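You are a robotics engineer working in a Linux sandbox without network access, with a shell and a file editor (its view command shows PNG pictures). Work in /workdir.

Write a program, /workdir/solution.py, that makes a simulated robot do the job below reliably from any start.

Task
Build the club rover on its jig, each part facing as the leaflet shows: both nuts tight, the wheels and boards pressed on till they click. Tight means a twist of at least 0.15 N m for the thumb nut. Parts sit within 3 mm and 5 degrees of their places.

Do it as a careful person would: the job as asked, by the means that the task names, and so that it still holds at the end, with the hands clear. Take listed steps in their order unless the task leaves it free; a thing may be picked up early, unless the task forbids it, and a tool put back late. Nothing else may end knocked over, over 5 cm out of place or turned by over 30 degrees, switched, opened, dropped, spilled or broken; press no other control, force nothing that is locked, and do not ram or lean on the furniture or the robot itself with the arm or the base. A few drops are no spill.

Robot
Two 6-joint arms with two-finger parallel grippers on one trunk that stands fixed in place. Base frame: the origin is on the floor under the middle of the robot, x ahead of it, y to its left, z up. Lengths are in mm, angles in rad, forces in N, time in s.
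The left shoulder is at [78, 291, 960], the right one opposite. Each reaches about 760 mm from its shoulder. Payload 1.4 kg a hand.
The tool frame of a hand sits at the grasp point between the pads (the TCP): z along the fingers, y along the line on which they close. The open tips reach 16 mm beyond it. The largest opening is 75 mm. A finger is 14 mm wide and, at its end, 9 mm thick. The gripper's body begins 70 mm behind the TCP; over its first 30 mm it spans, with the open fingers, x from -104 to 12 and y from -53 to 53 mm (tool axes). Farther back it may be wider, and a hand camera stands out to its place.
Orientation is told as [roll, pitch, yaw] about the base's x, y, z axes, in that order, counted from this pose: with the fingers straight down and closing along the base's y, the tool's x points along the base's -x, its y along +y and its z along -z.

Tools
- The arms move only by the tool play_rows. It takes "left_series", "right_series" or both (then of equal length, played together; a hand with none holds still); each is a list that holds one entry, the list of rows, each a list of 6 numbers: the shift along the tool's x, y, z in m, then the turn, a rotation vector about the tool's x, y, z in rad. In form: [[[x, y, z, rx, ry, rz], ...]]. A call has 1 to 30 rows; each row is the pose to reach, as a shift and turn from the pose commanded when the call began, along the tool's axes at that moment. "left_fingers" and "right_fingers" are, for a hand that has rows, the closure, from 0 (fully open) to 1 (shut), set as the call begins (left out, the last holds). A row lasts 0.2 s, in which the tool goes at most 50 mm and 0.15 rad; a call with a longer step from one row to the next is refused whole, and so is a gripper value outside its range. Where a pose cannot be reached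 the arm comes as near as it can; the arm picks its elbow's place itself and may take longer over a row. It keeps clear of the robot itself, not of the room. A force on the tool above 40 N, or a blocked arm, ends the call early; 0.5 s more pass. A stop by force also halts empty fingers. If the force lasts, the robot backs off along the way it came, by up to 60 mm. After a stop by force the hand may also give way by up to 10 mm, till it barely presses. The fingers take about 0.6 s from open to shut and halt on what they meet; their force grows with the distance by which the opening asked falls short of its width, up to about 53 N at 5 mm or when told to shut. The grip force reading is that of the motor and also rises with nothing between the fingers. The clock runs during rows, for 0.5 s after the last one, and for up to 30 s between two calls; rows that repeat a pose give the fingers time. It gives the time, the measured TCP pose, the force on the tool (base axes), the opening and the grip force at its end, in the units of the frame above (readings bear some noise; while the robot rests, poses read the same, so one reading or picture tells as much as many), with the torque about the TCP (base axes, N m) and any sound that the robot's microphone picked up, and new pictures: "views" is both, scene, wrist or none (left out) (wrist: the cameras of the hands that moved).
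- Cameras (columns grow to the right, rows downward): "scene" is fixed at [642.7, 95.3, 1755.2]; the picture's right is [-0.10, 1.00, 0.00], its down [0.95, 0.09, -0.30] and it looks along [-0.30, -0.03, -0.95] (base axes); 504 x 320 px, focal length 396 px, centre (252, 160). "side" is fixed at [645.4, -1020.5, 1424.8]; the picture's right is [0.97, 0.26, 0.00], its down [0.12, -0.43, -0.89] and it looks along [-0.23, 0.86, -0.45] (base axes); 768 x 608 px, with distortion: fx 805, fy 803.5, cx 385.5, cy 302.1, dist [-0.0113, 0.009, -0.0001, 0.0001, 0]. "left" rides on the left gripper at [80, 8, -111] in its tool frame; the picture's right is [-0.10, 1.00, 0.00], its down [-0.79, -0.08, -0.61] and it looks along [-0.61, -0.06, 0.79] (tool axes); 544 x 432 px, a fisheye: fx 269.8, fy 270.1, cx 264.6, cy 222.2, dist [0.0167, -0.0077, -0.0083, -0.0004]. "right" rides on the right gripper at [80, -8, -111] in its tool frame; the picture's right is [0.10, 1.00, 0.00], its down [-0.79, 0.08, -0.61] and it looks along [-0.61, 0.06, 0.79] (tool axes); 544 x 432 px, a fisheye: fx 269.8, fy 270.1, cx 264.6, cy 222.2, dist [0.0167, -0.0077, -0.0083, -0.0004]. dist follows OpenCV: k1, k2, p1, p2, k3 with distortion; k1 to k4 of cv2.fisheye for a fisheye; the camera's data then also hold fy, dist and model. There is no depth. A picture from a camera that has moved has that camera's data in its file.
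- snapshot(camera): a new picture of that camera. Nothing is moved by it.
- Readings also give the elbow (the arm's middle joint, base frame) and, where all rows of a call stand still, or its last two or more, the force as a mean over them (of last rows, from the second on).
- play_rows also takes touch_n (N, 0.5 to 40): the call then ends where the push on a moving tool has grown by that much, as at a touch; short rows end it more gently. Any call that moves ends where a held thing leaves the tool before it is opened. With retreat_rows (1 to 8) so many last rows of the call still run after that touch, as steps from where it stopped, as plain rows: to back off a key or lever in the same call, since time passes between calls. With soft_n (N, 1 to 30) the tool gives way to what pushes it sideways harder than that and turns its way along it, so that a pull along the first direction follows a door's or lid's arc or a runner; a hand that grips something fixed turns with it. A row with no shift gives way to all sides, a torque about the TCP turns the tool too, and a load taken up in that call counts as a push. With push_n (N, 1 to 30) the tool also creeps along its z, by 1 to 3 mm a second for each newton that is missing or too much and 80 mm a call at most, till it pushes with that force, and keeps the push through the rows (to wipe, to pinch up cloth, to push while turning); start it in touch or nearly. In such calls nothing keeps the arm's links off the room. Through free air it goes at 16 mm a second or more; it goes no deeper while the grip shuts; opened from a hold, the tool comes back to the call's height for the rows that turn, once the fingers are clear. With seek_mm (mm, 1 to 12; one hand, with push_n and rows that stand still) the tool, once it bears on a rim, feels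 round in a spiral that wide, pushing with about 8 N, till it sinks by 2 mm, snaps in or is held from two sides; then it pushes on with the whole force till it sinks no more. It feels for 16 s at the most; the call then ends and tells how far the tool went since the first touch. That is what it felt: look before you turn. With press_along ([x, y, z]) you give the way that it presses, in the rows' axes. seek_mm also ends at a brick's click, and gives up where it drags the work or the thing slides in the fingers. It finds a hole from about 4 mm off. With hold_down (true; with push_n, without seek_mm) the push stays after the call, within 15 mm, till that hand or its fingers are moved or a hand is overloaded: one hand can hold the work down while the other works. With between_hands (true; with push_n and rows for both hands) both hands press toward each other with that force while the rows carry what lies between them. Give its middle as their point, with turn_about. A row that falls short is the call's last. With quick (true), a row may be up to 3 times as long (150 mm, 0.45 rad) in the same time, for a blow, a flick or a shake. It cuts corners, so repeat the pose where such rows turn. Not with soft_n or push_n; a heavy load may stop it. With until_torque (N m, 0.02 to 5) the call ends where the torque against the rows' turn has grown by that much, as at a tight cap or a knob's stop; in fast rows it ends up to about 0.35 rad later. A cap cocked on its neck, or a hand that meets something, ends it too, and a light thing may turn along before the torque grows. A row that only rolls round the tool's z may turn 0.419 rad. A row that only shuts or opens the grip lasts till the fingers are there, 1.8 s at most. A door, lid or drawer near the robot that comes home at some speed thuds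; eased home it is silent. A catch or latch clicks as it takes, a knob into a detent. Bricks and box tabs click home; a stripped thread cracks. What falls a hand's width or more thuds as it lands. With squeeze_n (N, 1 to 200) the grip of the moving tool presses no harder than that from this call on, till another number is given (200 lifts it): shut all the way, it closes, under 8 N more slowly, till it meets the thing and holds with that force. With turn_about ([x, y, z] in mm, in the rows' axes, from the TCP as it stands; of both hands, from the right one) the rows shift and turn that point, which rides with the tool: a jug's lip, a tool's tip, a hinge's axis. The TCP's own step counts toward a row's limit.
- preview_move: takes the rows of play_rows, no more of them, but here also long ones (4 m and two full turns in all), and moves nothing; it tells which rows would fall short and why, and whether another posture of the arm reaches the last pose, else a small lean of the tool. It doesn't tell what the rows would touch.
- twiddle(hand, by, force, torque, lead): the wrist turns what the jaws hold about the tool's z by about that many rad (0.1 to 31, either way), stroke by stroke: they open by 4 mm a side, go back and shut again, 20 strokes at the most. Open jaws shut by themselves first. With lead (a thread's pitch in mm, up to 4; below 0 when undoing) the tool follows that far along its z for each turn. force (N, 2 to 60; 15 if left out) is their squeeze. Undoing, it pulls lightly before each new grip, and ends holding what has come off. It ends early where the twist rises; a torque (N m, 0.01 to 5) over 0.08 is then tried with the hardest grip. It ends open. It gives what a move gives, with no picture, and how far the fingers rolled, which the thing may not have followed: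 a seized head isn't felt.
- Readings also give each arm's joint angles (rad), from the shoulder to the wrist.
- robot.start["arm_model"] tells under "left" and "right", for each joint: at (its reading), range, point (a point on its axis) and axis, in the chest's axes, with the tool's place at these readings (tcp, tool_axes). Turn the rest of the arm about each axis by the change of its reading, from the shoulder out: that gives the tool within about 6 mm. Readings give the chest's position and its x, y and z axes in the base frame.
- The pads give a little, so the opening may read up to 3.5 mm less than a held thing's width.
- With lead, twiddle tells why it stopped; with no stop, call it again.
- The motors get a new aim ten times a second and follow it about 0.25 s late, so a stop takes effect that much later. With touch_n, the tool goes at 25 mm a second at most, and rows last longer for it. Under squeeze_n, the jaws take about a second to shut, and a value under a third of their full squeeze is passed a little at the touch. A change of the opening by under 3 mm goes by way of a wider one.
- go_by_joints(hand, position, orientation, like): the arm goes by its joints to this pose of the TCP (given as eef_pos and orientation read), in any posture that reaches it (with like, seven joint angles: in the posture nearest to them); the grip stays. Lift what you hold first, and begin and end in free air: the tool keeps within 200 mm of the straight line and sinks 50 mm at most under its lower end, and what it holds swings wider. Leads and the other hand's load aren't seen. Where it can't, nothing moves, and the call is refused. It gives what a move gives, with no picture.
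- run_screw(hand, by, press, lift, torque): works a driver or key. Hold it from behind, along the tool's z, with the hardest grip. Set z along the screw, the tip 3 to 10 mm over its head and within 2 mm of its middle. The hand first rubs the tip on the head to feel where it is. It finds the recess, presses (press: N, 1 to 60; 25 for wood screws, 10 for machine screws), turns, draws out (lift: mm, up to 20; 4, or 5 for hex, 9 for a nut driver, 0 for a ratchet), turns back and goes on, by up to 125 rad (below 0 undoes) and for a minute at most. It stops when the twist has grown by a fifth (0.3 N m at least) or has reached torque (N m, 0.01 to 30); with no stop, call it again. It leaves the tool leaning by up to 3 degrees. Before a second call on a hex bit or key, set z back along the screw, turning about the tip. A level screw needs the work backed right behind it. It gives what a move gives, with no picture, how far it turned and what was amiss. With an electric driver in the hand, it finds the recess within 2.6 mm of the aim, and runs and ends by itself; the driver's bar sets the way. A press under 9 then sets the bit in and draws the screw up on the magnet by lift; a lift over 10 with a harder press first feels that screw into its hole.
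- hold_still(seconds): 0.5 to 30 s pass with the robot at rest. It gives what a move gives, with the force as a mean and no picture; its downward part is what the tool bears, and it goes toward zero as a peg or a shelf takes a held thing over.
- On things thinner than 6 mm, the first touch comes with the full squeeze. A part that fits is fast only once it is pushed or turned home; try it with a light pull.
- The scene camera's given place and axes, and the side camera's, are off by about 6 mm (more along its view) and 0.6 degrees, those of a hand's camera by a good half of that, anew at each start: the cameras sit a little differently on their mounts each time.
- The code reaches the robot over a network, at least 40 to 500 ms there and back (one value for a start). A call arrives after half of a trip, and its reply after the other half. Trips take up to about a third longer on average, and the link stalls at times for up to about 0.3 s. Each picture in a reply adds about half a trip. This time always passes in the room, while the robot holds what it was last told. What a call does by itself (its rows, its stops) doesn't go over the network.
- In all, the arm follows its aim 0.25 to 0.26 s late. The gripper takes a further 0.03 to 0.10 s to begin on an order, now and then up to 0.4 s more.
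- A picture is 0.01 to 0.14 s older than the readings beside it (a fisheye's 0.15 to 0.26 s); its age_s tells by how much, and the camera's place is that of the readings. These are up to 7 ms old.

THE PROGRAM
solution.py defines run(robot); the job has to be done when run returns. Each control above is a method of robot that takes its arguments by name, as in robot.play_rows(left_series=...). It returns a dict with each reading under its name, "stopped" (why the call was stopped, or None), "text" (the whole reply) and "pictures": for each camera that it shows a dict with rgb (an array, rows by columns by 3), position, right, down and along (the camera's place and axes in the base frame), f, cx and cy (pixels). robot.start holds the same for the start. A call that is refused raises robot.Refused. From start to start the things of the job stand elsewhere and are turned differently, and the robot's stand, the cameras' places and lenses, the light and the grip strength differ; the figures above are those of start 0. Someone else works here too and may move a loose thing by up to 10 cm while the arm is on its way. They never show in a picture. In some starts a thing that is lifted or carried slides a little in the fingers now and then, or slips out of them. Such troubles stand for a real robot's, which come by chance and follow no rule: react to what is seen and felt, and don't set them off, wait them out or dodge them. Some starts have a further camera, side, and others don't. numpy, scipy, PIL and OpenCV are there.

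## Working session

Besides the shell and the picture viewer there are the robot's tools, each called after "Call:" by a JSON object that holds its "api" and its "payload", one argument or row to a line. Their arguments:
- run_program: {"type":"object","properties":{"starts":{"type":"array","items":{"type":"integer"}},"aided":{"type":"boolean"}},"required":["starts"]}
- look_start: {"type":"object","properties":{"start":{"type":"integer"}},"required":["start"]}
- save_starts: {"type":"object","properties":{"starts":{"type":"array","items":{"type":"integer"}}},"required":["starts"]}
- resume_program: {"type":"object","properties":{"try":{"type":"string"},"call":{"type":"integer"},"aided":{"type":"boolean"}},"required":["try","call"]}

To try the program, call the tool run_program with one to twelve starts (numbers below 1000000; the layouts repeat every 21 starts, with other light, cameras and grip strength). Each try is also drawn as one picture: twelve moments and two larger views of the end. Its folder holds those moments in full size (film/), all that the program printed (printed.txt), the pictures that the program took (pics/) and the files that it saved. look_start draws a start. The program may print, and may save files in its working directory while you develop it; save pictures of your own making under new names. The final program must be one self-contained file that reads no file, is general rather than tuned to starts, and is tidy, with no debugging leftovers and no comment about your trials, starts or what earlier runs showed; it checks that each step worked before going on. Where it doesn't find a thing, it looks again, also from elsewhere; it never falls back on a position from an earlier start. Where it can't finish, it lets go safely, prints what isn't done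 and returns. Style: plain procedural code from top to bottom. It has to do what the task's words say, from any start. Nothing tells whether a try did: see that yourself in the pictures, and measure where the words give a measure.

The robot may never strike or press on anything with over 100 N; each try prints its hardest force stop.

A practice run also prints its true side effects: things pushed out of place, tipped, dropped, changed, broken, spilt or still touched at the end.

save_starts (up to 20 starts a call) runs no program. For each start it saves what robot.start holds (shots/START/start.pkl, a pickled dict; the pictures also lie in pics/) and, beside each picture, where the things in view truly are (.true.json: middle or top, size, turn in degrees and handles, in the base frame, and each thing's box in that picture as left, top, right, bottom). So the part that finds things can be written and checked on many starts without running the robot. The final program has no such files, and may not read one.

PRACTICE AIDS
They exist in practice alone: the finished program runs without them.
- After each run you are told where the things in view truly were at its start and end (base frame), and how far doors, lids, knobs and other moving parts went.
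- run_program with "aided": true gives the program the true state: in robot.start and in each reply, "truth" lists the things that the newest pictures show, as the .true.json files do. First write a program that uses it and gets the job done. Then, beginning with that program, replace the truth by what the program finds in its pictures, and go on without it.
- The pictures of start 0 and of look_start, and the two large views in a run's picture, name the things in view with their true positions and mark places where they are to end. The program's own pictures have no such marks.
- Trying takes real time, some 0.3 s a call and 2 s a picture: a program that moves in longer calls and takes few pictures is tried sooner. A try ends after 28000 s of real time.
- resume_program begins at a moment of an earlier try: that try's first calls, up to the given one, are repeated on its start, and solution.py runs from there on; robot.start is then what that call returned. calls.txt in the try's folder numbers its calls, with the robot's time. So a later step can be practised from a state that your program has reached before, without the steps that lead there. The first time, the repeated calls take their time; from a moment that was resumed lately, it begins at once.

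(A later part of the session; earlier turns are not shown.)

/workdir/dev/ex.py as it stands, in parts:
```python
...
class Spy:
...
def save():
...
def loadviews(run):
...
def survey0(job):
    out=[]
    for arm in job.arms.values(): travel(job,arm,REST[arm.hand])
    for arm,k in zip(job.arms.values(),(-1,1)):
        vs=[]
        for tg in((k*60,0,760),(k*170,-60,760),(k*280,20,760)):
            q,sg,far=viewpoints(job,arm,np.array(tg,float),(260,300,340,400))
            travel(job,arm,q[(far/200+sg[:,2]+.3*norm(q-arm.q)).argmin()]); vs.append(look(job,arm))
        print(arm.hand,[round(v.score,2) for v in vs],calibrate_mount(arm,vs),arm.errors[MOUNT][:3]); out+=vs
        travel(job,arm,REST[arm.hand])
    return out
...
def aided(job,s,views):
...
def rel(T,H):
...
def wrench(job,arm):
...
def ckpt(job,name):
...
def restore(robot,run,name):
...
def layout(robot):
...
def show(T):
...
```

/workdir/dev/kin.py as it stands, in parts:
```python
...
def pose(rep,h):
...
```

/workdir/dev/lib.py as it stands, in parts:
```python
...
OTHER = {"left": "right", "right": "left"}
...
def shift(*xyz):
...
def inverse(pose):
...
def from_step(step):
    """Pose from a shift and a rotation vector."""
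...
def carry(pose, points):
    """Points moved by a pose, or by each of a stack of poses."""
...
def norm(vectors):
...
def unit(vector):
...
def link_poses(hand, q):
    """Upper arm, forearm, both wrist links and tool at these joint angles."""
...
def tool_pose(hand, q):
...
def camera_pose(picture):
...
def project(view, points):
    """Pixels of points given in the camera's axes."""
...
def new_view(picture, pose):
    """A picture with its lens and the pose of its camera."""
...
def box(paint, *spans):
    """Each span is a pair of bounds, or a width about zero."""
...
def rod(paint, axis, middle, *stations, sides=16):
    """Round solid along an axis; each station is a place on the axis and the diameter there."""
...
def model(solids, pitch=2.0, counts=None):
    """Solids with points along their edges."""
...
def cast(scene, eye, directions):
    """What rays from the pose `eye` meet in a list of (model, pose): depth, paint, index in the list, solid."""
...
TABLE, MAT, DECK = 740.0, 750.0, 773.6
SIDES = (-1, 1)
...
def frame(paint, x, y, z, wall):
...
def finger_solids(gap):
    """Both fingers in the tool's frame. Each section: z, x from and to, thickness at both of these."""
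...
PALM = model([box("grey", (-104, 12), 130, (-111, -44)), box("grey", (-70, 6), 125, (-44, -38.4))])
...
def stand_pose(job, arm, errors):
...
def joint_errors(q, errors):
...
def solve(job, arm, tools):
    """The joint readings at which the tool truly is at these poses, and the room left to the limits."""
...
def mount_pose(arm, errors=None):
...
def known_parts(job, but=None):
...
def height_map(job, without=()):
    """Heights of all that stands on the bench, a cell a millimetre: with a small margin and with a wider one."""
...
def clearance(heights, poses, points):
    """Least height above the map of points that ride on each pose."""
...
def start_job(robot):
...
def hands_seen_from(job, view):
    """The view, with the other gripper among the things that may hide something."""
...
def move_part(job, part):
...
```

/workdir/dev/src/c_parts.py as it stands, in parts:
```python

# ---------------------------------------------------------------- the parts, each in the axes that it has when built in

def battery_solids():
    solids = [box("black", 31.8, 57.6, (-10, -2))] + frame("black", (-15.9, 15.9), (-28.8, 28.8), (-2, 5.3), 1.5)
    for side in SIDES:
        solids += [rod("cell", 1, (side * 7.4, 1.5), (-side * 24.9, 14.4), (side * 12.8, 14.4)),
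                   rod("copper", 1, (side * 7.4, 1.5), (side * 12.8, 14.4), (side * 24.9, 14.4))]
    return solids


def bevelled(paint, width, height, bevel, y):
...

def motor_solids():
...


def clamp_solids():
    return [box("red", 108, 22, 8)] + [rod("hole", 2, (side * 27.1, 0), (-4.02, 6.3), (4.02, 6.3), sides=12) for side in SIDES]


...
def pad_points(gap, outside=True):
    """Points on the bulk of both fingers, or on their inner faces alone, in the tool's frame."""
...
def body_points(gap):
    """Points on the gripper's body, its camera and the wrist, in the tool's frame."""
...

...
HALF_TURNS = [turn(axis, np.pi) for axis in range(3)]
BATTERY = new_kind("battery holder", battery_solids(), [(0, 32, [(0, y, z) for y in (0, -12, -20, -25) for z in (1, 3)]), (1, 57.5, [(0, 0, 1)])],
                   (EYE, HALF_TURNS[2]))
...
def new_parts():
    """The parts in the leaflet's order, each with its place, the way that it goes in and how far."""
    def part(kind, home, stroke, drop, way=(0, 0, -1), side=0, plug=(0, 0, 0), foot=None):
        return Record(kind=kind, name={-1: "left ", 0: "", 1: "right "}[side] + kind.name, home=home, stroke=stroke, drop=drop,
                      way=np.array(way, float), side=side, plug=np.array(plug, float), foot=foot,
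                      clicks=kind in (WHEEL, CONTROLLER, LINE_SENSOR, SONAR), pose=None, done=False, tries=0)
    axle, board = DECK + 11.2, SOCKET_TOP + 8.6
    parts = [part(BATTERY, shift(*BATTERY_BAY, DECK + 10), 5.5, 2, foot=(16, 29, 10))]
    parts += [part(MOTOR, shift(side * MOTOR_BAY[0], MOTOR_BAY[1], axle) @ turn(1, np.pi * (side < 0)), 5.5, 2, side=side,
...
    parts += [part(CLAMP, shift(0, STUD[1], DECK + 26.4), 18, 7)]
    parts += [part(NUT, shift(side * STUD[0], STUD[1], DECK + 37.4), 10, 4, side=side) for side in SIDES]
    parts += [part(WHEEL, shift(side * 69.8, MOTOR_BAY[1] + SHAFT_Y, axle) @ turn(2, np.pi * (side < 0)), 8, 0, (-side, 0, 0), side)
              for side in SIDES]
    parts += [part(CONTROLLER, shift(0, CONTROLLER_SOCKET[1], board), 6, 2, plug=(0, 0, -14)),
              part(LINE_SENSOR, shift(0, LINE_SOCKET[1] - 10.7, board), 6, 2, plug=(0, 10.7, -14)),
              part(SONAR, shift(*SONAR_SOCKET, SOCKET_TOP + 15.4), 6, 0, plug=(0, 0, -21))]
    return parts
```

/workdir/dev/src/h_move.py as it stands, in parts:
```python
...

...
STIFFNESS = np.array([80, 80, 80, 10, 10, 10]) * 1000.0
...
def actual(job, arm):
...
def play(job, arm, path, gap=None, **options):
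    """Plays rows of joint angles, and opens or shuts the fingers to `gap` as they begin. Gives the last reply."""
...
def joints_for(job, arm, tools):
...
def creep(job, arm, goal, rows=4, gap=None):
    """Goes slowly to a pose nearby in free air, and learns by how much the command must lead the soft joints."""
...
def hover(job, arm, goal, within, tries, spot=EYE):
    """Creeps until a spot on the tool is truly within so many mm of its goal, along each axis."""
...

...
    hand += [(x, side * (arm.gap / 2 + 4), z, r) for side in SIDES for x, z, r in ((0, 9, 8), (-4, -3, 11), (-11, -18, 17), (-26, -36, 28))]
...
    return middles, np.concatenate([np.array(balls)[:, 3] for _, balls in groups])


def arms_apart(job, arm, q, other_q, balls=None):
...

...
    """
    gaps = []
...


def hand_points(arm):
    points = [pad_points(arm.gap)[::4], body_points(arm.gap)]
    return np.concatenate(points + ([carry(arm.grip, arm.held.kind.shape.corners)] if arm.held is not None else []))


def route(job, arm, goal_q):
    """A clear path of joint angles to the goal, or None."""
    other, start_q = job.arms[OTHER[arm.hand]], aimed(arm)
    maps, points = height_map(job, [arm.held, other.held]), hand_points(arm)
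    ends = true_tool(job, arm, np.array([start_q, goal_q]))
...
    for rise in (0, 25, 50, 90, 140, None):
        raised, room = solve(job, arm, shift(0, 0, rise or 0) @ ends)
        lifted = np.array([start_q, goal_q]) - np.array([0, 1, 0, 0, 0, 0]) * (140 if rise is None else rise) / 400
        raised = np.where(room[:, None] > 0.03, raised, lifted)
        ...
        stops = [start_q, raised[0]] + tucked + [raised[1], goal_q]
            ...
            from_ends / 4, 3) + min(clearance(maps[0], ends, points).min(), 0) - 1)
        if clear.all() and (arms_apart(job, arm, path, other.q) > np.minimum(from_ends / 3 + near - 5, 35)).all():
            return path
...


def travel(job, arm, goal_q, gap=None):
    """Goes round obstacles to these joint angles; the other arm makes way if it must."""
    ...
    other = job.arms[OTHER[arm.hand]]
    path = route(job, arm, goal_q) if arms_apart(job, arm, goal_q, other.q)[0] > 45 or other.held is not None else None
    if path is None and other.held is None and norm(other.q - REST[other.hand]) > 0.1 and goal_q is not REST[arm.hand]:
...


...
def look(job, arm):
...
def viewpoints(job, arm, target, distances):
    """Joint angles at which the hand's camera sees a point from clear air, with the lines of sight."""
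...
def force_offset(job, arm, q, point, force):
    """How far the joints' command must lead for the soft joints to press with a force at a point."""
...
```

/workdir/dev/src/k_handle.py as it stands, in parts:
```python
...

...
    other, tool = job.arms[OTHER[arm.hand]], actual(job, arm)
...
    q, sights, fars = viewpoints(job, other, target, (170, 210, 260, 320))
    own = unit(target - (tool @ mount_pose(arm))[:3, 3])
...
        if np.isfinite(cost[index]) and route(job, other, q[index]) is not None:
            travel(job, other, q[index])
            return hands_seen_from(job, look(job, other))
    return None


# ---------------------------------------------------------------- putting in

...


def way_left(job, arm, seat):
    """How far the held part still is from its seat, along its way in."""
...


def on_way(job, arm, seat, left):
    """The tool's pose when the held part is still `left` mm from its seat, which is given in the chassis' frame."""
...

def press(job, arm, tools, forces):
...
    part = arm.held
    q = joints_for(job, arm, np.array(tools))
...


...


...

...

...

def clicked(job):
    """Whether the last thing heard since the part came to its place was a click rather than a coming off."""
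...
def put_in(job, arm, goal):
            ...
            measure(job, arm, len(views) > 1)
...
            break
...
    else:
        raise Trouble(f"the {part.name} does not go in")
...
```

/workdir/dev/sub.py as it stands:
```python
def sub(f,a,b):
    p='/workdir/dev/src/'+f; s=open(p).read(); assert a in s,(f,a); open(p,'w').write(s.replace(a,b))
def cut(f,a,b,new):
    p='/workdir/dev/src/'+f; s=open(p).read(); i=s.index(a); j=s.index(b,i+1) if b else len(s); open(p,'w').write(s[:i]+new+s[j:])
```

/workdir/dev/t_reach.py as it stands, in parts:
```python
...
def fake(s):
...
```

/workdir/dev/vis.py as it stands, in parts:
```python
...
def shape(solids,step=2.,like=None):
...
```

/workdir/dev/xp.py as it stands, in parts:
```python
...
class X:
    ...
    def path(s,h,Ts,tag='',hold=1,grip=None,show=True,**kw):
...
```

View /workdir/v/a.png

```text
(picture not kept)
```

```bash
cd /workdir/dev; export OMP_NUM_THREADS=1 OPENBLAS_NUM_THREADS=1; cat > e1.py <<'E'
from sub import *
cut('c_parts.py','def motor_solids','def clamp_solids','''def motor_solids():
    return [bevelled("yellow", 18.8, 21.8, 1, (-3.7, 32)), box("yellow", 8.6, (-15, -3.7), 21.6),
            bevelled("steel", 15, 18.8, 3.4, (-27, -3.7)), bevelled("black", 16.3, 18.7, 1, (-31.2, -27)),
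            rod("white", 0, (SHAFT_Y, 0), (9.4, 7.5), (15, 7.5), sides=12),
            rod("white", 0, (SHAFT_Y, 0), (15, 4.7), (22.8, 4.7), sides=12)]


''')
sub('c_parts.py','SHAFT_Y = 20.1','SHAFT_Y = 20.3')
sub('c_parts.py','''[box("black", 32, 57, (-9.5, -2))] + frame("black", (-16, 16), (-28.5, 28.5), (-2, 6), 1.2)''','''[box("black", 31.8, 57.6, (-10, -2))] + frame("black", (-15.9, 15.9), (-28.8, 28.8), (-2, 5.3), 1.5)''')
sub('c_parts.py','''(side * 7.5, 2), (-side * 24.4, 14.3), (side * 12.9, 14.3))''','''(side * 7.4, 1.5), (-side * 24.9, 14.4), (side * 12.8, 14.4))''')
sub('c_parts.py','''(side * 7.5, 2), (side * 12.9, 14.3), (side * 24.4, 14.3))''','''(side * 7.4, 1.5), (side * 12.8, 14.4), (side * 24.9, 14.4))''')
sub('c_parts.py','DECK + 9.5), 5.5, 2)','DECK + 10), 5.5, 2, foot=(16, 29, 10))')
sub('c_parts.py','5.5, 2, side=side) for side in SIDES]','5.5, 2, side=side,\n                   foot=(9.4, 32.3, 11.2)) for side in SIDES]')
sub('c_parts.py','plug=(0, 0, 0)):','plug=(0, 0, 0), foot=None):')
sub('c_parts.py','plug=np.array(plug, float),','plug=np.array(plug, float), foot=foot,')
sub('c_parts.py','for z in (1.5, 3.5)','for z in (1, 3)')
cut('h_move.py','def arm_spheres','def hand_points','''def arm_spheres(job, arm, q, as_read=False):
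    """Middles (one set for each row of q) and radii of spheres that cover an arm, truly or as its readings have it."""
    errors = arm.errors * (not as_read)
    upper, fore, wrist, flange, tool = link_poses(arm.hand, q + joint_errors(q, errors))
    hand = [(x, y, -75, 36) for x in (-80, -45, -10) for y in (-40, 0, 40)] + [(80, 0, -120, 28), (42, 0, -120, 22), (-44, 0, -125, 52)]
    hand += [(x, side * (arm.gap / 2 + 4), z, r) for side in SIDES for x, z, r in ((0, 9, 8), (-4, -3, 11), (-11, -18, 17), (-26, -36, 28))]
    groups = ((upper, [(0, 0, z, 48) for z in (70, 140, 200, 264)]), (fore, [(x, 0, 58, 46) for x in (50, 115, 180, 245)]),
              (wrist, [(0, 0, 74, 48), (-68, 0, 70, 44), (-45, 0, 30, 36)]), (tool, hand))
    middles = np.concatenate([carry(stand_pose(job, arm, errors) @ link, np.array(balls)[:, :3]) for link, balls in groups], -2)
    return middles, np.concatenate([np.array(balls)[:, 3] for _, balls in groups])


def arms_apart(job, arm, q, other_q, balls=None):
    """Least distance from an arm at each row of q to the other arm, or to that one's first few spheres.

    The robot guards itself by its readings, so these must stay apart as well as the true arms.
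    """
    gaps = []
    for as_read in (False, True):
        mine, radii = arm_spheres(job, arm, np.atleast_2d(q), as_read)
        theirs, their_radii = arm_spheres(job, job.arms[OTHER[arm.hand]], other_q, as_read)
        gaps.append((norm(mine[:, :, None] - theirs[:balls]) - radii[:, None] - their_radii[:balls]).min((1, 2)))
    return np.min(gaps, 0)


''')
sub('h_move.py','ARM_BALLS = 9','ARM_BALLS = 11')
sub('h_move.py','np.minimum(from_ends / 3 - 8, 20)).all()','np.minimum(from_ends / 3 + near - 5, 35)).all()')
sub('h_move.py','''    for rise in (0, 25, 50, 90, 140, None):''','''    near = arms_apart(job, arm, np.array([start_q, goal_q]), other.q).min()
    for rise in (0, 25, 50, 90, 140, None):''')
sub('h_move.py','other.q)[0] > 15 or','other.q)[0] > 45 or')
cut('k_handle.py','def watch(','# ------','''def watch(job, arm, part):
    """The other hand's view of a part from the side while this hand works there, or None."""
    other, tool = job.arms[OTHER[arm.hand]], actual(job, arm)
    target = carry(part.pose, part.kind.middle)
    q, sights, fars = viewpoints(job, other, target, (170, 210, 260, 320))
    own = unit(target - (tool @ mount_pose(arm))[:3, 3])
    scene = [(PALM, tool), (model(finger_solids(arm.gap), 20), tool)] + known_parts(job, part)
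    spots = carry(part.pose, part.kind.shape.corners[::len(part.kind.shape.corners) // 7]) * 0.9 + 0.1 * target
    hidden = np.mean([cast(scene, shift(spot), -sights)[0] < 500 for spot in spots], 0)
    cost = fars / 150 - 1.5 * norm(np.cross(sights, own)) + 0.15 * norm(q - other.q) + 2 * hidden + np.maximum(sights[:, 2] + 0.5, 0) * 2
    cost[arms_apart(job, other, q, arm.q) < 60] = np.inf
    for index in np.argsort(cost)[:6]:
        if np.isfinite(cost[index]) and route(job, other, q[index]) is not None:
            travel(job, other, q[index])
            return hands_seen_from(job, look(job, other))
    return None


''')
sub('k_handle.py','watch(job, arm, carry(part.pose, part.kind.middle))','watch(job, arm, part)')
cut('k_handle.py','def press(','def clicked','''def press(job, arm, tools, forces):
    """Plays tool poses while the soft joints press the held part on with these forces."""
    part = arm.held
    q = joints_for(job, arm, np.array(tools))
    give = [force_offset(job, arm, q[-1], carry(part.pose, part.plug), force) for force in np.eye(3)]
    return play(job, arm, q + arm.lead + np.array(forces) @ give)


def is_in(job, arm, seat):
    return clicked(job) or way_left(job, arm, seat) < arm.held.stroke - arm.held.drop - 2.6


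def corner_first(job, arm, seat):
    """Dips one corner of the held part into its bay, slides it into the bay's corner and levels it there."""
    part, maps = arm.held, height_map(job, [arm.held])
    at_rim, options = on_way(job, arm, seat, part.stroke - part.drop), []
    for toward in np.array([(x, y, 0) for x in SIDES for y in SIDES]):
        low = (at_rim @ arm.grip)[:3, 3] + (toward - (0, 0, 1)) * part.foot
        slant = np.array([0, 0, 0, -0.06 * toward[1], 0.1 * toward[0], 0])
        deepest = shift(low - (0, 0, 3)) @ from_step(slant) @ shift(-low) @ at_rim
        room = np.minimum([clearance(maps[1], deepest, pad_points(arm.gap)), clearance(maps[1], deepest, body_points(arm.gap)) - 4,
                           solve(job, arm, shift(0, 0, 7) @ deepest)[1] * 60], 3)
        options.append((norm(low - at_rim[:3, 3]) / 30 - room.min() - 0.2 * room.sum(), toward, low, slant))
    _, toward, low, slant = min(options, key=lambda option: option[0])

    def tool(offset, share=1.0):
        return shift(low + offset) @ from_step(share * slant) @ shift(-low) @ at_rim
    up, start, end = np.array([0, 0, 1.0]), -toward * (2.5, 4, 0), toward * 1.5
    hover(job, arm, tool(start + 4 * up), (1.2, 1.8, 2), 3, arm.grip)
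    print("  hover", toward[:2], rel(part.pose, tool(start + 4 * up) @ arm.grip)[:3], end="")  #dbg
    offsets = np.r_[np.linspace(start + 4 * up, start - 3 * up, 6)[1:], np.linspace(start, end, 7)[1:] - 3 * up]
    forces = np.r_[np.zeros((3, 3)), np.outer((0.4, 0.8), -up), np.linspace(0.2 * toward, 0.9 * toward, 6) - 0.8 * up]
    press(job, arm, [tool(offset) for offset in offsets], forces)
    reached = (part.pose - tool(0 * up) @ arm.grip)[:3, 3]
    print(" slid", reached.round(1), end="")  #dbg
    there = reached * (1, 1, 0) - 0.3 * toward
    shares = np.linspace(1, 0, 7)[1:]
    press(job, arm, [tool(there - (4 - share) * up, share) for share in shares], np.linspace(0.5 * toward - up, 0.1 * toward - 1.2 * up, 6))
    print(" level", rel(part.pose, job.chassis @ seat), is_in(job, arm, seat))  #dbg
    return is_in(job, arm, seat)


def feel_in(job, arm, seat):
    """Sets the held part on the rim of its place and feels about, pressing lightly, until it slips in."""
    part = arm.held
    rim, level = part.stroke - part.drop, part.way == 0
    hover(job, arm, on_way(job, arm, seat, rim + 3), np.where(level, 0.7, 1.5), 4, arm.grip @ shift(part.plug))
    print("  hover", rel(part.pose, job.chassis @ seat), end="")  #dbg
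    press(job, arm, [on_way(job, arm, seat, rim + left) for left in (2, 1, 0, -1, -2, -2, -2)], np.outer((0, 0, 0, 0, 0.2, 0.5, 0.9), part.way))
    lead = np.zeros(3)
    for spot in FEELING_SPOTS @ np.eye(3)[level]:
        print(" ", rel(part.pose, job.chassis @ seat)[:3], end="")  #dbg
        if is_in(job, arm, seat):
            break
        miss = (spot + carry(job.chassis @ seat, part.plug) - carry(part.pose, part.plug)) * level
        leads = np.linspace(lead, np.clip(lead + 1.2 * miss, -5, 5), 5)[1:]
        press(job, arm, [shift(step) @ on_way(job, arm, seat, rim - 2) for step in leads], [0.9 * part.way] * 4)
        lead = leads[-1]
    print(" ", is_in(job, arm, seat))  #dbg
    return is_in(job, arm, seat)


def push_home(job, arm, seat):
    """Presses the held part home; a part that should click is pressed harder until it does."""
    part = arm.held
    for force in (1.2, 2.5, 4, 6, 9, 13, 18, 24) if part.clicks else (1.0,):
        if clicked(job):
            break
        aside = (part.pose - job.chassis @ seat)[:3, 3] * (part.way == 0)
        goal = shift(0.7 * aside) @ on_way(job, arm, seat, -part.drop if part.clicks else 0)
        press(job, arm, [goal] * 3, np.outer((0.7, 0.85, 1), force * part.way))
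        print("  push", force, rel(part.pose, job.chassis @ seat), wrench(job, arm)[:3].round(1), job.heard)  #dbg


''')
sub('k_handle.py','def way_left(','''FEELING_SPOTS = np.array([(0, 0), (0, 0), (0, 1.2), (0, -1.2), (1.1, -0.6), (1.1, 0.9), (-1.1, 0.9), (-1.1, -0.9), (0, -2), (0, 0), (0, 2), (0, 0)])


def way_left(''')
sub('k_handle.py','''        if feel_in(job, arm, seat):
            break
''','''        if (corner_first if part.foot else feel_in)(job, arm, seat):
            break
        creep(job, arm, on_way(job, arm, seat, part.stroke - part.drop + 7))
''')
E
python3 e1.py; python3 build.py; cat > t_x.py <<'E'
from t_reach import *
from ex import *
from PIL import Image
def draw(v,m,r):
    im=np.clip(v.rgb*v.gain*1.8,0,255).astype(np.uint8); im=up(im,1.6)
    for c,rr in zip(m,r):
        P=carry(inverse(v.pose),c); d=unit(P); x=unit(np.cross(d,[0,1,.1])); y=np.cross(d,x); t=np.linspace(0,6.3,30)[:,None]
        cv2.polylines(im,[np.int32(project(v,P+rr*(np.cos(t)*x+np.sin(t)*y))*1.6)],False,(255,0,255),1)
    u=np.int32(project(v,carry(inverse(v.pose),m[-9]))*1.6); im=np.pad(im,((250,250),(250,250),(0,0))); return im[u[1]:u[1]+480,u[0]+30:u[0]+480]
ims=[]
for s in range(40):
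    d=ld(s)
    if 'side' not in d['pictures'] or len(ims)>2: continue
    j=fake(s); p=d['pictures']['side']; v=new_view(p,inverse(j.jig)@camera_pose(p)); arm=min(j.arms.values(),key=lambda a:norm(actual(j,a)[:3,3]-v.pose[:3,3])); m,r=arm_spheres(j,arm,arm.q[None]); ims.append(draw(v,m[0],r))
Image.fromarray(np.concatenate(ims,1)).save('/workdir/v/a.png')
E
python3 t_x.py
```

```text
(no output)
```

View /workdir/v/a.png

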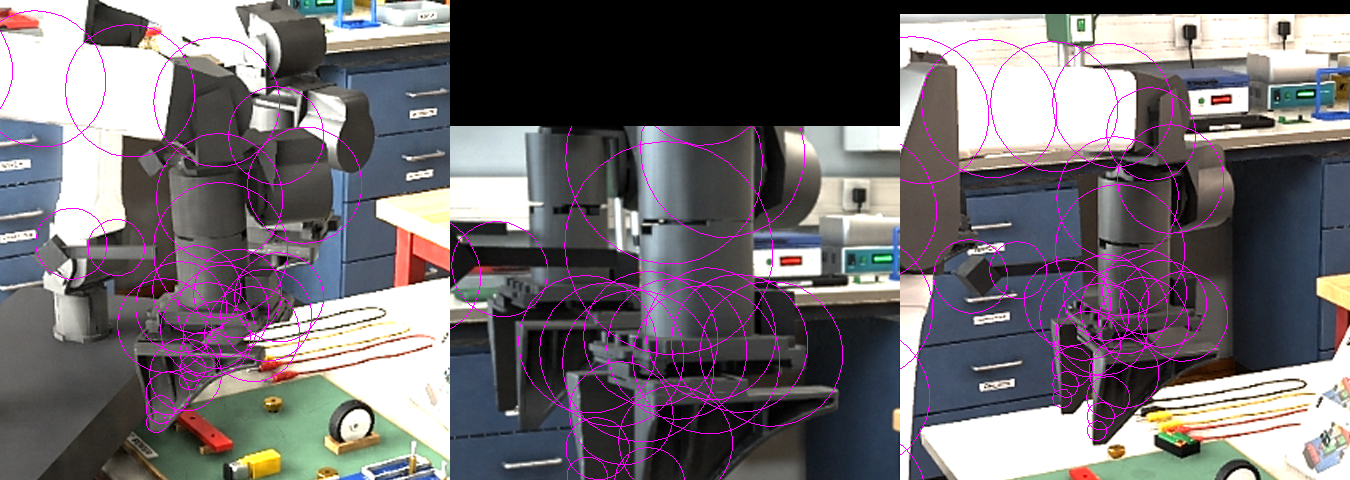

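```bash
cd /workdir/dev; cat >> ex.py <<'E'
def attempt(job,k):
    p=job.parts[k]
    try:
        for n in range(3):
            if not p.done: move_part(job,p)
    except Trouble as e:
        print('TROUBLE',e)
        if any(a.held for a in job.arms.values()): raise
    ckpt(job,str(k+1))
E
sed -i 's/print(arm.hand,\[round(v.score,2) for v in vs\],calibrate_mount(arm,vs),arm.errors\[MOUNT\]\[:3\])/calibrate_mount(arm,vs)/; s/p.pose=f.pose; print(p.name,round(f.score,2),(carry(f.pose,p.kind.middle)-c).round(1),end=.; .)/p.pose=f.pose/' ex.py
cat > ../solution.py <<'E'
import sys; sys.path.insert(0,'/workdir/dev')
from ex import *
def run(robot):
  try:
    s=layout(robot); job=start_job(Spy(robot)); vs=survey0(job); aided(job,s,vs); ckpt(job,'0')
    for k in range(10): attempt(job,k)
  except Trouble as e: print('END',e)
  finally: save()
E
```

```text
(no output)
```

Call:
{"api": "run_program", "payload": {
  "starts": [11,19],
  "aided": true
}}

```text
start 11: the program ran to its end; ended at 165 s after 100 calls; force stops 0; side effects: rv motor r is still touched; picture: runs/022_start11/film.png
truly, at the start (base frame, mm): battery holder middle [544.0, 262.0, 760.0], turned 85.0 degrees; gear motor middle [451.0, 136.0, 761.0], turned 85.0 degrees; gear motor middle [450.0, -177.0, 761.0], turned 95.0 degrees; motor clamp middle [446.0, 240.0, 762.0], turned -90.0 degrees; thumb nut middle [395.0, 314.0, 757.0], turned 9.0 degrees; thumb nut middle [390.0, 72.0, 757.0], turned 83.0 degrees; drive wheel middle [590.0, 140.0, 778.0], turned 180.0 degrees; drive wheel middle [590.0, -180.0, 778.0], turned 0.0 degrees; controller board middle [537.0, -370.0, 762.0], turned 54.0 degrees; line sensor middle [345.0, -249.0, 752.0], turned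 -97.0 degrees; sonar module middle [421.0, -313.0, 758.0], turned 86.0 degrees; knurled nut middle [619.0, -445.0, 757.0], turned 180.0 degrees; yellow banana plug middle [620.0, 464.0, 746.0], turned 91.0 degrees; yellow banana plug middle [620.0, 424.0, 746.0], turned -95.0 degrees; black banana plug middle [620.0, 488.0, 746.0], turned 112.0 degrees; red banana plug middle [620.0, 400.0, 746.0], turned 117.0 degrees
truly, at the end (base frame, mm): battery holder middle [572.0, -21.0, 784.0], turned 90.0 degrees; gear motor middle [571.0, 32.0, 785.0], turned 67.0 degrees; gear motor middle [570.0, -75.0, 795.0], turned 111.0 degrees; motor clamp middle [446.0, 240.0, 762.0], turned -90.0 degrees; thumb nut middle [395.0, 314.0, 757.0], turned 9.0 degrees; thumb nut middle [390.0, 72.0, 757.0], turned 83.0 degrees; drive wheel middle [590.0, 140.0, 778.0], turned 180.0 degrees; drive wheel middle [589.0, -180.0, 778.0], turned 0.0 degrees; controller board middle [537.0, -370.0, 762.0], turned 54.0 degrees; line sensor middle [345.0, -249.0, 752.0], turned -97.0 degrees; sonar module middle [421.0, -313.0, 758.0], turned 86.0 degrees; rover chassis middle [525.0, -21.0, 787.0], turned -90.0 degrees; green work board middle [516.0, -20.0, 757.0], turned -90.0 degrees; rover leaflet middle [800.0, -29.0, 873.0], turned -88.0 degrees; knurled nut middle [619.0, -445.0, 757.0], turned 180.0 degrees; red banana plug middle [620.0, 360.0, 746.0], turned 94.0 degrees

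CKPT 0 18 t 32.4
## battery holder left 32.0 cX t38@88 cX t40@90 2.6 t 32.4
 refit 0.65 [ 0.2  0.  -0.6  1.3 -1.6 -0.6] close [-0.2  1.3  0.3] gap 30.8 32.0
 grip 0.46 122 [-2.1  0.1  0.1 -0.1 -0.1 -1. ]
 grip 0.47 122 [-0.1  0.   0.2  0.1 -0.  -0.2]
  hover [-1 -1] [ 0.7 -1.8 -2.5] slid [-1.4 -1.6 -3.4] level [ 0.  -2.6 -0.3 -0.1 -0.6 -0. ] True
  push 1.0 [ 0.7 -2.4  0.2 -0.1 -0.6  0.1] [ 0.4  2.  -0.1] []
 END 0.58 [ 0.5 -1.1  0.2  0.   0.1 -0.3] chassis [-0.   0.1  0.1  0.1  0.   0. ] []
CKPT 1 39 t 68.1
## left motor left 18.8 cX t30@88 cX t25@90 2.3 t 68.1
 refit 0.6 [-0.  -0.4 -0.9 -4.2  1.8 -1.6] close [0.5 0.  0.7] gap 17.4 18.8
 grip 0.41 132 [ 1.2  0.1  0.5 -0.   0.7 -0.7]
 grip 0.41 132 [ 0.   0.  -0.   0.1 -0.  -0.2]
  hover [-1 -1] [ 0.3 -0.2 -2. ] slid [-1.6 -1.1 -5.3] level [-0.7 -2.1  0.2 -0.2 -0.9  0. ] True
  push 1.0 [ 0.2 -1.9  1.  -0.2 -0.9  0. ] [-0.7  0.3 -1.4] []
 END 0.48 [-0.2 -1.3 -0.6  0.2  2.6  0.1] chassis [ 0.1  0.  -0.1  0.   0.  -0.1] []
CKPT 2 59 t 97.3
## right motor right 18.8 cX t23@94 cX t20@90 2.1 t 97.3
 refit 0.59 [ 0.  -1.  -0.7 -2.3 -1.5  0.9] close [0.1 0.8 0.2] gap 17.5 18.8
 grip 0.47 133 [-0.9 -0.5 -0.1  0.3  1.   1.5]
 grip 0.46 131 [-0.1  0.   0.1  0.  -0.1  0.3]
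  hover [ 1 -1] [-0.4 -0.8 -1.3] slid [ 1.8 -1.  -4.5] level [ 2.6 -0.7  2.6 -0.2  0.7  0. ] False
 grip 0.52 131 [-0.4 -0.   0.5  0.  -0.  -0.1]
  hover [ 1 -1] [-0.6 -0.1 -0.8] slid [ 2.4 -0.9 -4.6] level [ 1.8 -1.7  1.2 -0.1  0.7 -0.2] False
 grip 0.55 131 [-0.  -0.1  0.   0.  -0.  -0.2]
  hover [ 1 -1] [-0.5 -0.3 -1.8] slid [ 2.5 -0.4 -3.8] level [ 4.2 -1.8  2.5 -0.4  0.5 -0.2] False
 grip 0.54 133 [-0.4  0.   0.5  0.1 -0.1 -0.3]
  hover [ 1 -1] [ 0.6 -0.6 -0.3] slid [ 2.2 -0.4 -3.9] level [ 3.3 -0.4  2.  -0.   0.3 -0.3] False
 grip 0.52 132 [ 0.3  0.  -0.3  0.1  0.1 -0.2]
  hover [ 1 -1] [ 0.6 -1.1 -1.3] slid [ 1.6  0.3 -3.8] level [ 0.2 -0.2  1.   0.1  0.9 -0.2] False
TROUBLE the right motor does not go in
END the right motor does not go in

start 19: the program ran to its end; ended at 122 s after 71 calls; force stops 0; side effects: rv motor l is still touched; picture: runs/022_start19/film.png
truly, at the start (base frame, mm): battery holder middle [569.0, 185.0, 760.0], turned -67.0 degrees; gear motor middle [351.0, 336.0, 761.0], turned 80.0 degrees; gear motor middle [351.0, 23.0, 761.0], turned 99.0 degrees; motor clamp middle [346.0, 440.0, 762.0], turned -90.0 degrees; thumb nut middle [430.0, 324.0, 757.0], turned 31.0 degrees; thumb nut middle [384.0, 550.0, 749.0], turned 176.0 degrees; drive wheel middle [490.0, 340.0, 778.0], turned 180.0 degrees; drive wheel middle [490.0, 20.0, 778.0], turned 0.0 degrees; controller board middle [486.0, -80.0, 772.0], turned -90.0 degrees; line sensor middle [311.0, -178.0, 762.0], turned 133.0 degrees; sonar module middle [612.0, -113.0, 748.0], turned 102.0 degrees; rover chassis middle [425.0, 180.0, 787.0], turned -90.0 degrees; green work board middle [416.0, 180.0, 757.0], turned -90.0 degrees; knurled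 nut middle [519.0, -245.0, 757.0], turned 180.0 degrees; rover leaflet middle [712.0, 201.0, 873.0], turned -90.0 degrees
truly, at the end (base frame, mm): battery holder middle [473.0, 180.0, 784.0], turned -90.0 degrees; gear motor middle [474.0, 234.0, 798.0], turned 159.0 degrees; gear motor middle [351.0, 23.0, 761.0], turned 98.0 degrees; motor clamp middle [346.0, 440.0, 762.0], turned -90.0 degrees; thumb nut middle [430.0, 324.0, 757.0], turned 31.0 degrees; thumb nut middle [384.0, 550.0, 749.0], turned 175.0 degrees; drive wheel middle [490.0, 340.0, 778.0], turned 180.0 degrees; drive wheel middle [490.0, 20.0, 778.0], turned 0.0 degrees; controller board middle [486.0, -80.0, 772.0], turned -90.0 degrees; line sensor middle [311.0, -178.0, 762.0], turned 133.0 degrees; sonar module middle [612.0, -113.0, 748.0], turned 102.0 degrees; rover chassis middle [425.0, 179.0, 787.0], turned -90.0 degrees; green work board middle [416.0, 180.0, 757.0], turned -90.0 degrees; rover leaflet middle [712.0, 201.0, 873.0], turned -90.0 degrees; red banana plug middle [520.0, 560.0, 746.0], turned 94.0 degrees; red banana plug middle [520.0, 600.0, 746.0], turned 117.0 degrees

CKPT 0 18 t 33.4
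## battery holder left 57.5 cY t19@26 cY t20@-0 3.1 t 33.4
 refit 0.66 [-0.4  0.4  0.6 -0.1 -1.3  0.1] close [-1.1  0.6 -0. ] gap 57.1 57.5
 grip 0.52 202 [ 0.2 -0.   0.6 -0.4 -0.  -0.1]
 grip 0.53 203 [-0.1 -0.   0.1 -0.1 -0.  -0. ]
  hover [-1  1] [-0.2 -0.8 -1.5] slid [-2.2  2.  -4.7] level [-0.8  1.6 -0.4 -0.6 -0.7 -0.4] True
  push 1.0 [-0.4  1.4 -0.5 -0.5 -0.6 -0.3] [-0.9  2.7  0. ] []
 END 0.68 [-1.1  0.   0.9 -0.8 -0.9 -0.6] chassis [-0.1 -0.  -0.  -0.  -0.  -0.1] []
CKPT 1 36 t 65.7
## left motor left 18.8 cX t8@85 cX t10@90 2.2 t 65.7
 refit 0.64 [ 0.1 -0.6 -0.3  2.8  0.7 -0.3] close [ 0.7 -0.4  0.3] gap 17.5 18.8
 grip 0.45 114 [-0.3 -0.5  0.  -0.3  1.2  0.8]
 grip 0.45 116 [-0.  -0.1  0.3 -0.1  0.3  0.3]
  hover [-1 -1] [-0.6 -1.3 -3. ] slid [-2.  -2.5 -2.5] level [-2.6 -1.7  3.7  0.6 -0.5 -0.2] False
 grip 0.45 116 [-0.9  0.2 -0.2 -0.1  2.6 -0.5]
  hover [ 1 -1] [0.3 0.3 0.7] slid [ 1.7 -2.6 -2.3] level [ 0.5 -2.7  1.9  0.4  0.5  0. ] False
 grip 0.45 115 [ 0.4  0.1  0.1 -0.2  0.9  0. ]
  hover [ 1 -1] [0.3 0.7 1.5] slid [ 3.  -0.9 -1.9] level [ 1.6 -2.5  1.7  0.1  0.7  0.1] False
 grip 0.43 114 [ 0.1  0.  -0.2  0.   0.  -0. ]
  hover [ 1 -1] [ 0.4 -0.3  0.1] slid [ 2.8 -3.1 -2. ] level [ 3.6 -5.   3.1  0.3  0.1 -0.1] False
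 grip 0.47 114 [-0.1  0.1  0.1 -0.2 -0.1 -0.3]
  hover [ 1 -1] [0.5 0.1 0.6] slid [ 2.7 -3.1 -2.2] level [ 1.4 -3.4  2.1  0.6  0.6  0.1] False
TROUBLE the left motor does not go in
END the left motor does not go in
```

```bash
cd /workdir/dev; export OMP_NUM_THREADS=1 OPENBLAS_NUM_THREADS=1; cat > t_x.py <<'E'
from t_reach import *
from ex import *
for run,k,sd in (('021_start11',1,-1),('021_start11',2,1),('022_start11',1,-1),('022_start11',2,1),('022_start19',1,-1),('021_start19',2,1)):
    V=loadviews(run); job=fake(int(run[-2:])); p=job.parts[k]
    vs=[v for v in V if v.parts[k][1] is not None and v.gap<20 and norm(v.parts[k][1][:3,3]-v.tool[:3,3])<45 and v.parts[k][1][2,3]>788]
    v=vs[-1]; G=inverse(v.parts[k][1])@v.tool; T=shift(0,0,2)@p.home@G
    tip=carry(T,np.array([(x,0,16.) for x in(-7,7)]))
    print(run,k,'tcp in part',(T[:3,3]-p.home[:3,3]-(0,0,2)).round(1),show(T),'tip z over deck',(tip[:,2]-DECK).round(1),'y',(tip[:,1]-46.2).round(1),'stud in tool',[carry(inverse(T),np.array([sd*27.3,56.15,DECK+h])).round(1).tolist() for h in(22.4,30,40.3)])
job=restore(None,'022_start19','1'); arm=job.arms['left']; o=job.arms['right']; V=loadviews('022_start19'); arm.q=V[-1].q; arm.gap=17
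q,s,f=viewpoints(job,o,V[-1].parts[1][1][:3,3],(170,210,260,320,380)); d=arms_apart(job,o,q,arm.q)
for far in(170,210,260,320,380): print(far,np.sort(d[f==far])[::-1][:8].round())
print([norm(actual(job,a)[:3,3]-carry(inverse(job.jig),tool_pose(a.hand,a.q)[:3,3])).round() for a in job.arms.values()])
E
python3 t_x.py
```

```text
021_start11 1 tcp in part [ -0.6 -29.6  15.5] cX t25@90 tip z over deck [17.1 11.3] y [-16.5 -29.2] stud in tool [[-33.2, -19.9, 22.3], [-36.3, -19.9, 15.4], [-40.7, -19.9, 6.0]]
021_start11 2 tcp in part [ -0.7 -27.   14.5] cX t22@87 tip z over deck [15.6 10.2] y [-14.5 -27.4] stud in tool [[-32.6, 18.2, 18.7], [-35.5, 18.1, 11.6], [-39.4, 17.8, 2.1]]
022_start11 1 tcp in part [ -1.4 -28.9  15.8] cX t25@90 tip z over deck [17.4 11.5] y [-15.8 -28.5] stud in tool [[-32.4, -20.8, 22.2], [-35.6, -20.8, 15.4], [-39.9, -20.8, 6.0]]
022_start11 2 tcp in part [ -0.5 -29.7  15.9] cX t21@91 tip z over deck [16.6 11.7] y [-17.5 -30.6] stud in tool [[-35.1, 17.8, 20.5], [-37.8, 17.8, 13.4], [-41.4, 17.9, 3.8]]
022_start19 1 tcp in part [ -0.3 -28.4   8.6] cX t15@87 tip z over deck [8.2 4.6] y [-17.5 -31. ] stud in tool [[-37.0, -19.8, 9.7], [-39.0, -19.9, 2.4], [-41.6, -20.1, -7.6]]
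021_start19 2 tcp in part [ -0.8 -28.   11.3] cX t10@92 tip z over deck [10.   7.6] y [-18.3 -32.1] stud in tool [[-37.0, 18.3, 8.7], [-38.3, 18.3, 1.2], [-40.1, 18.4, -8.9]]
170 []
210 [-50. -59. -64.]
260 [  5.   2.   2.  -3. -13. -24. -30. -32.]
320 [61. 60. 56. 41. 38. 31. 19. 18.]
380 [120. 116. 113.  98.  94.  85.  67.  64.]
[np.float64(5.0), np.float64(6.0)]
```

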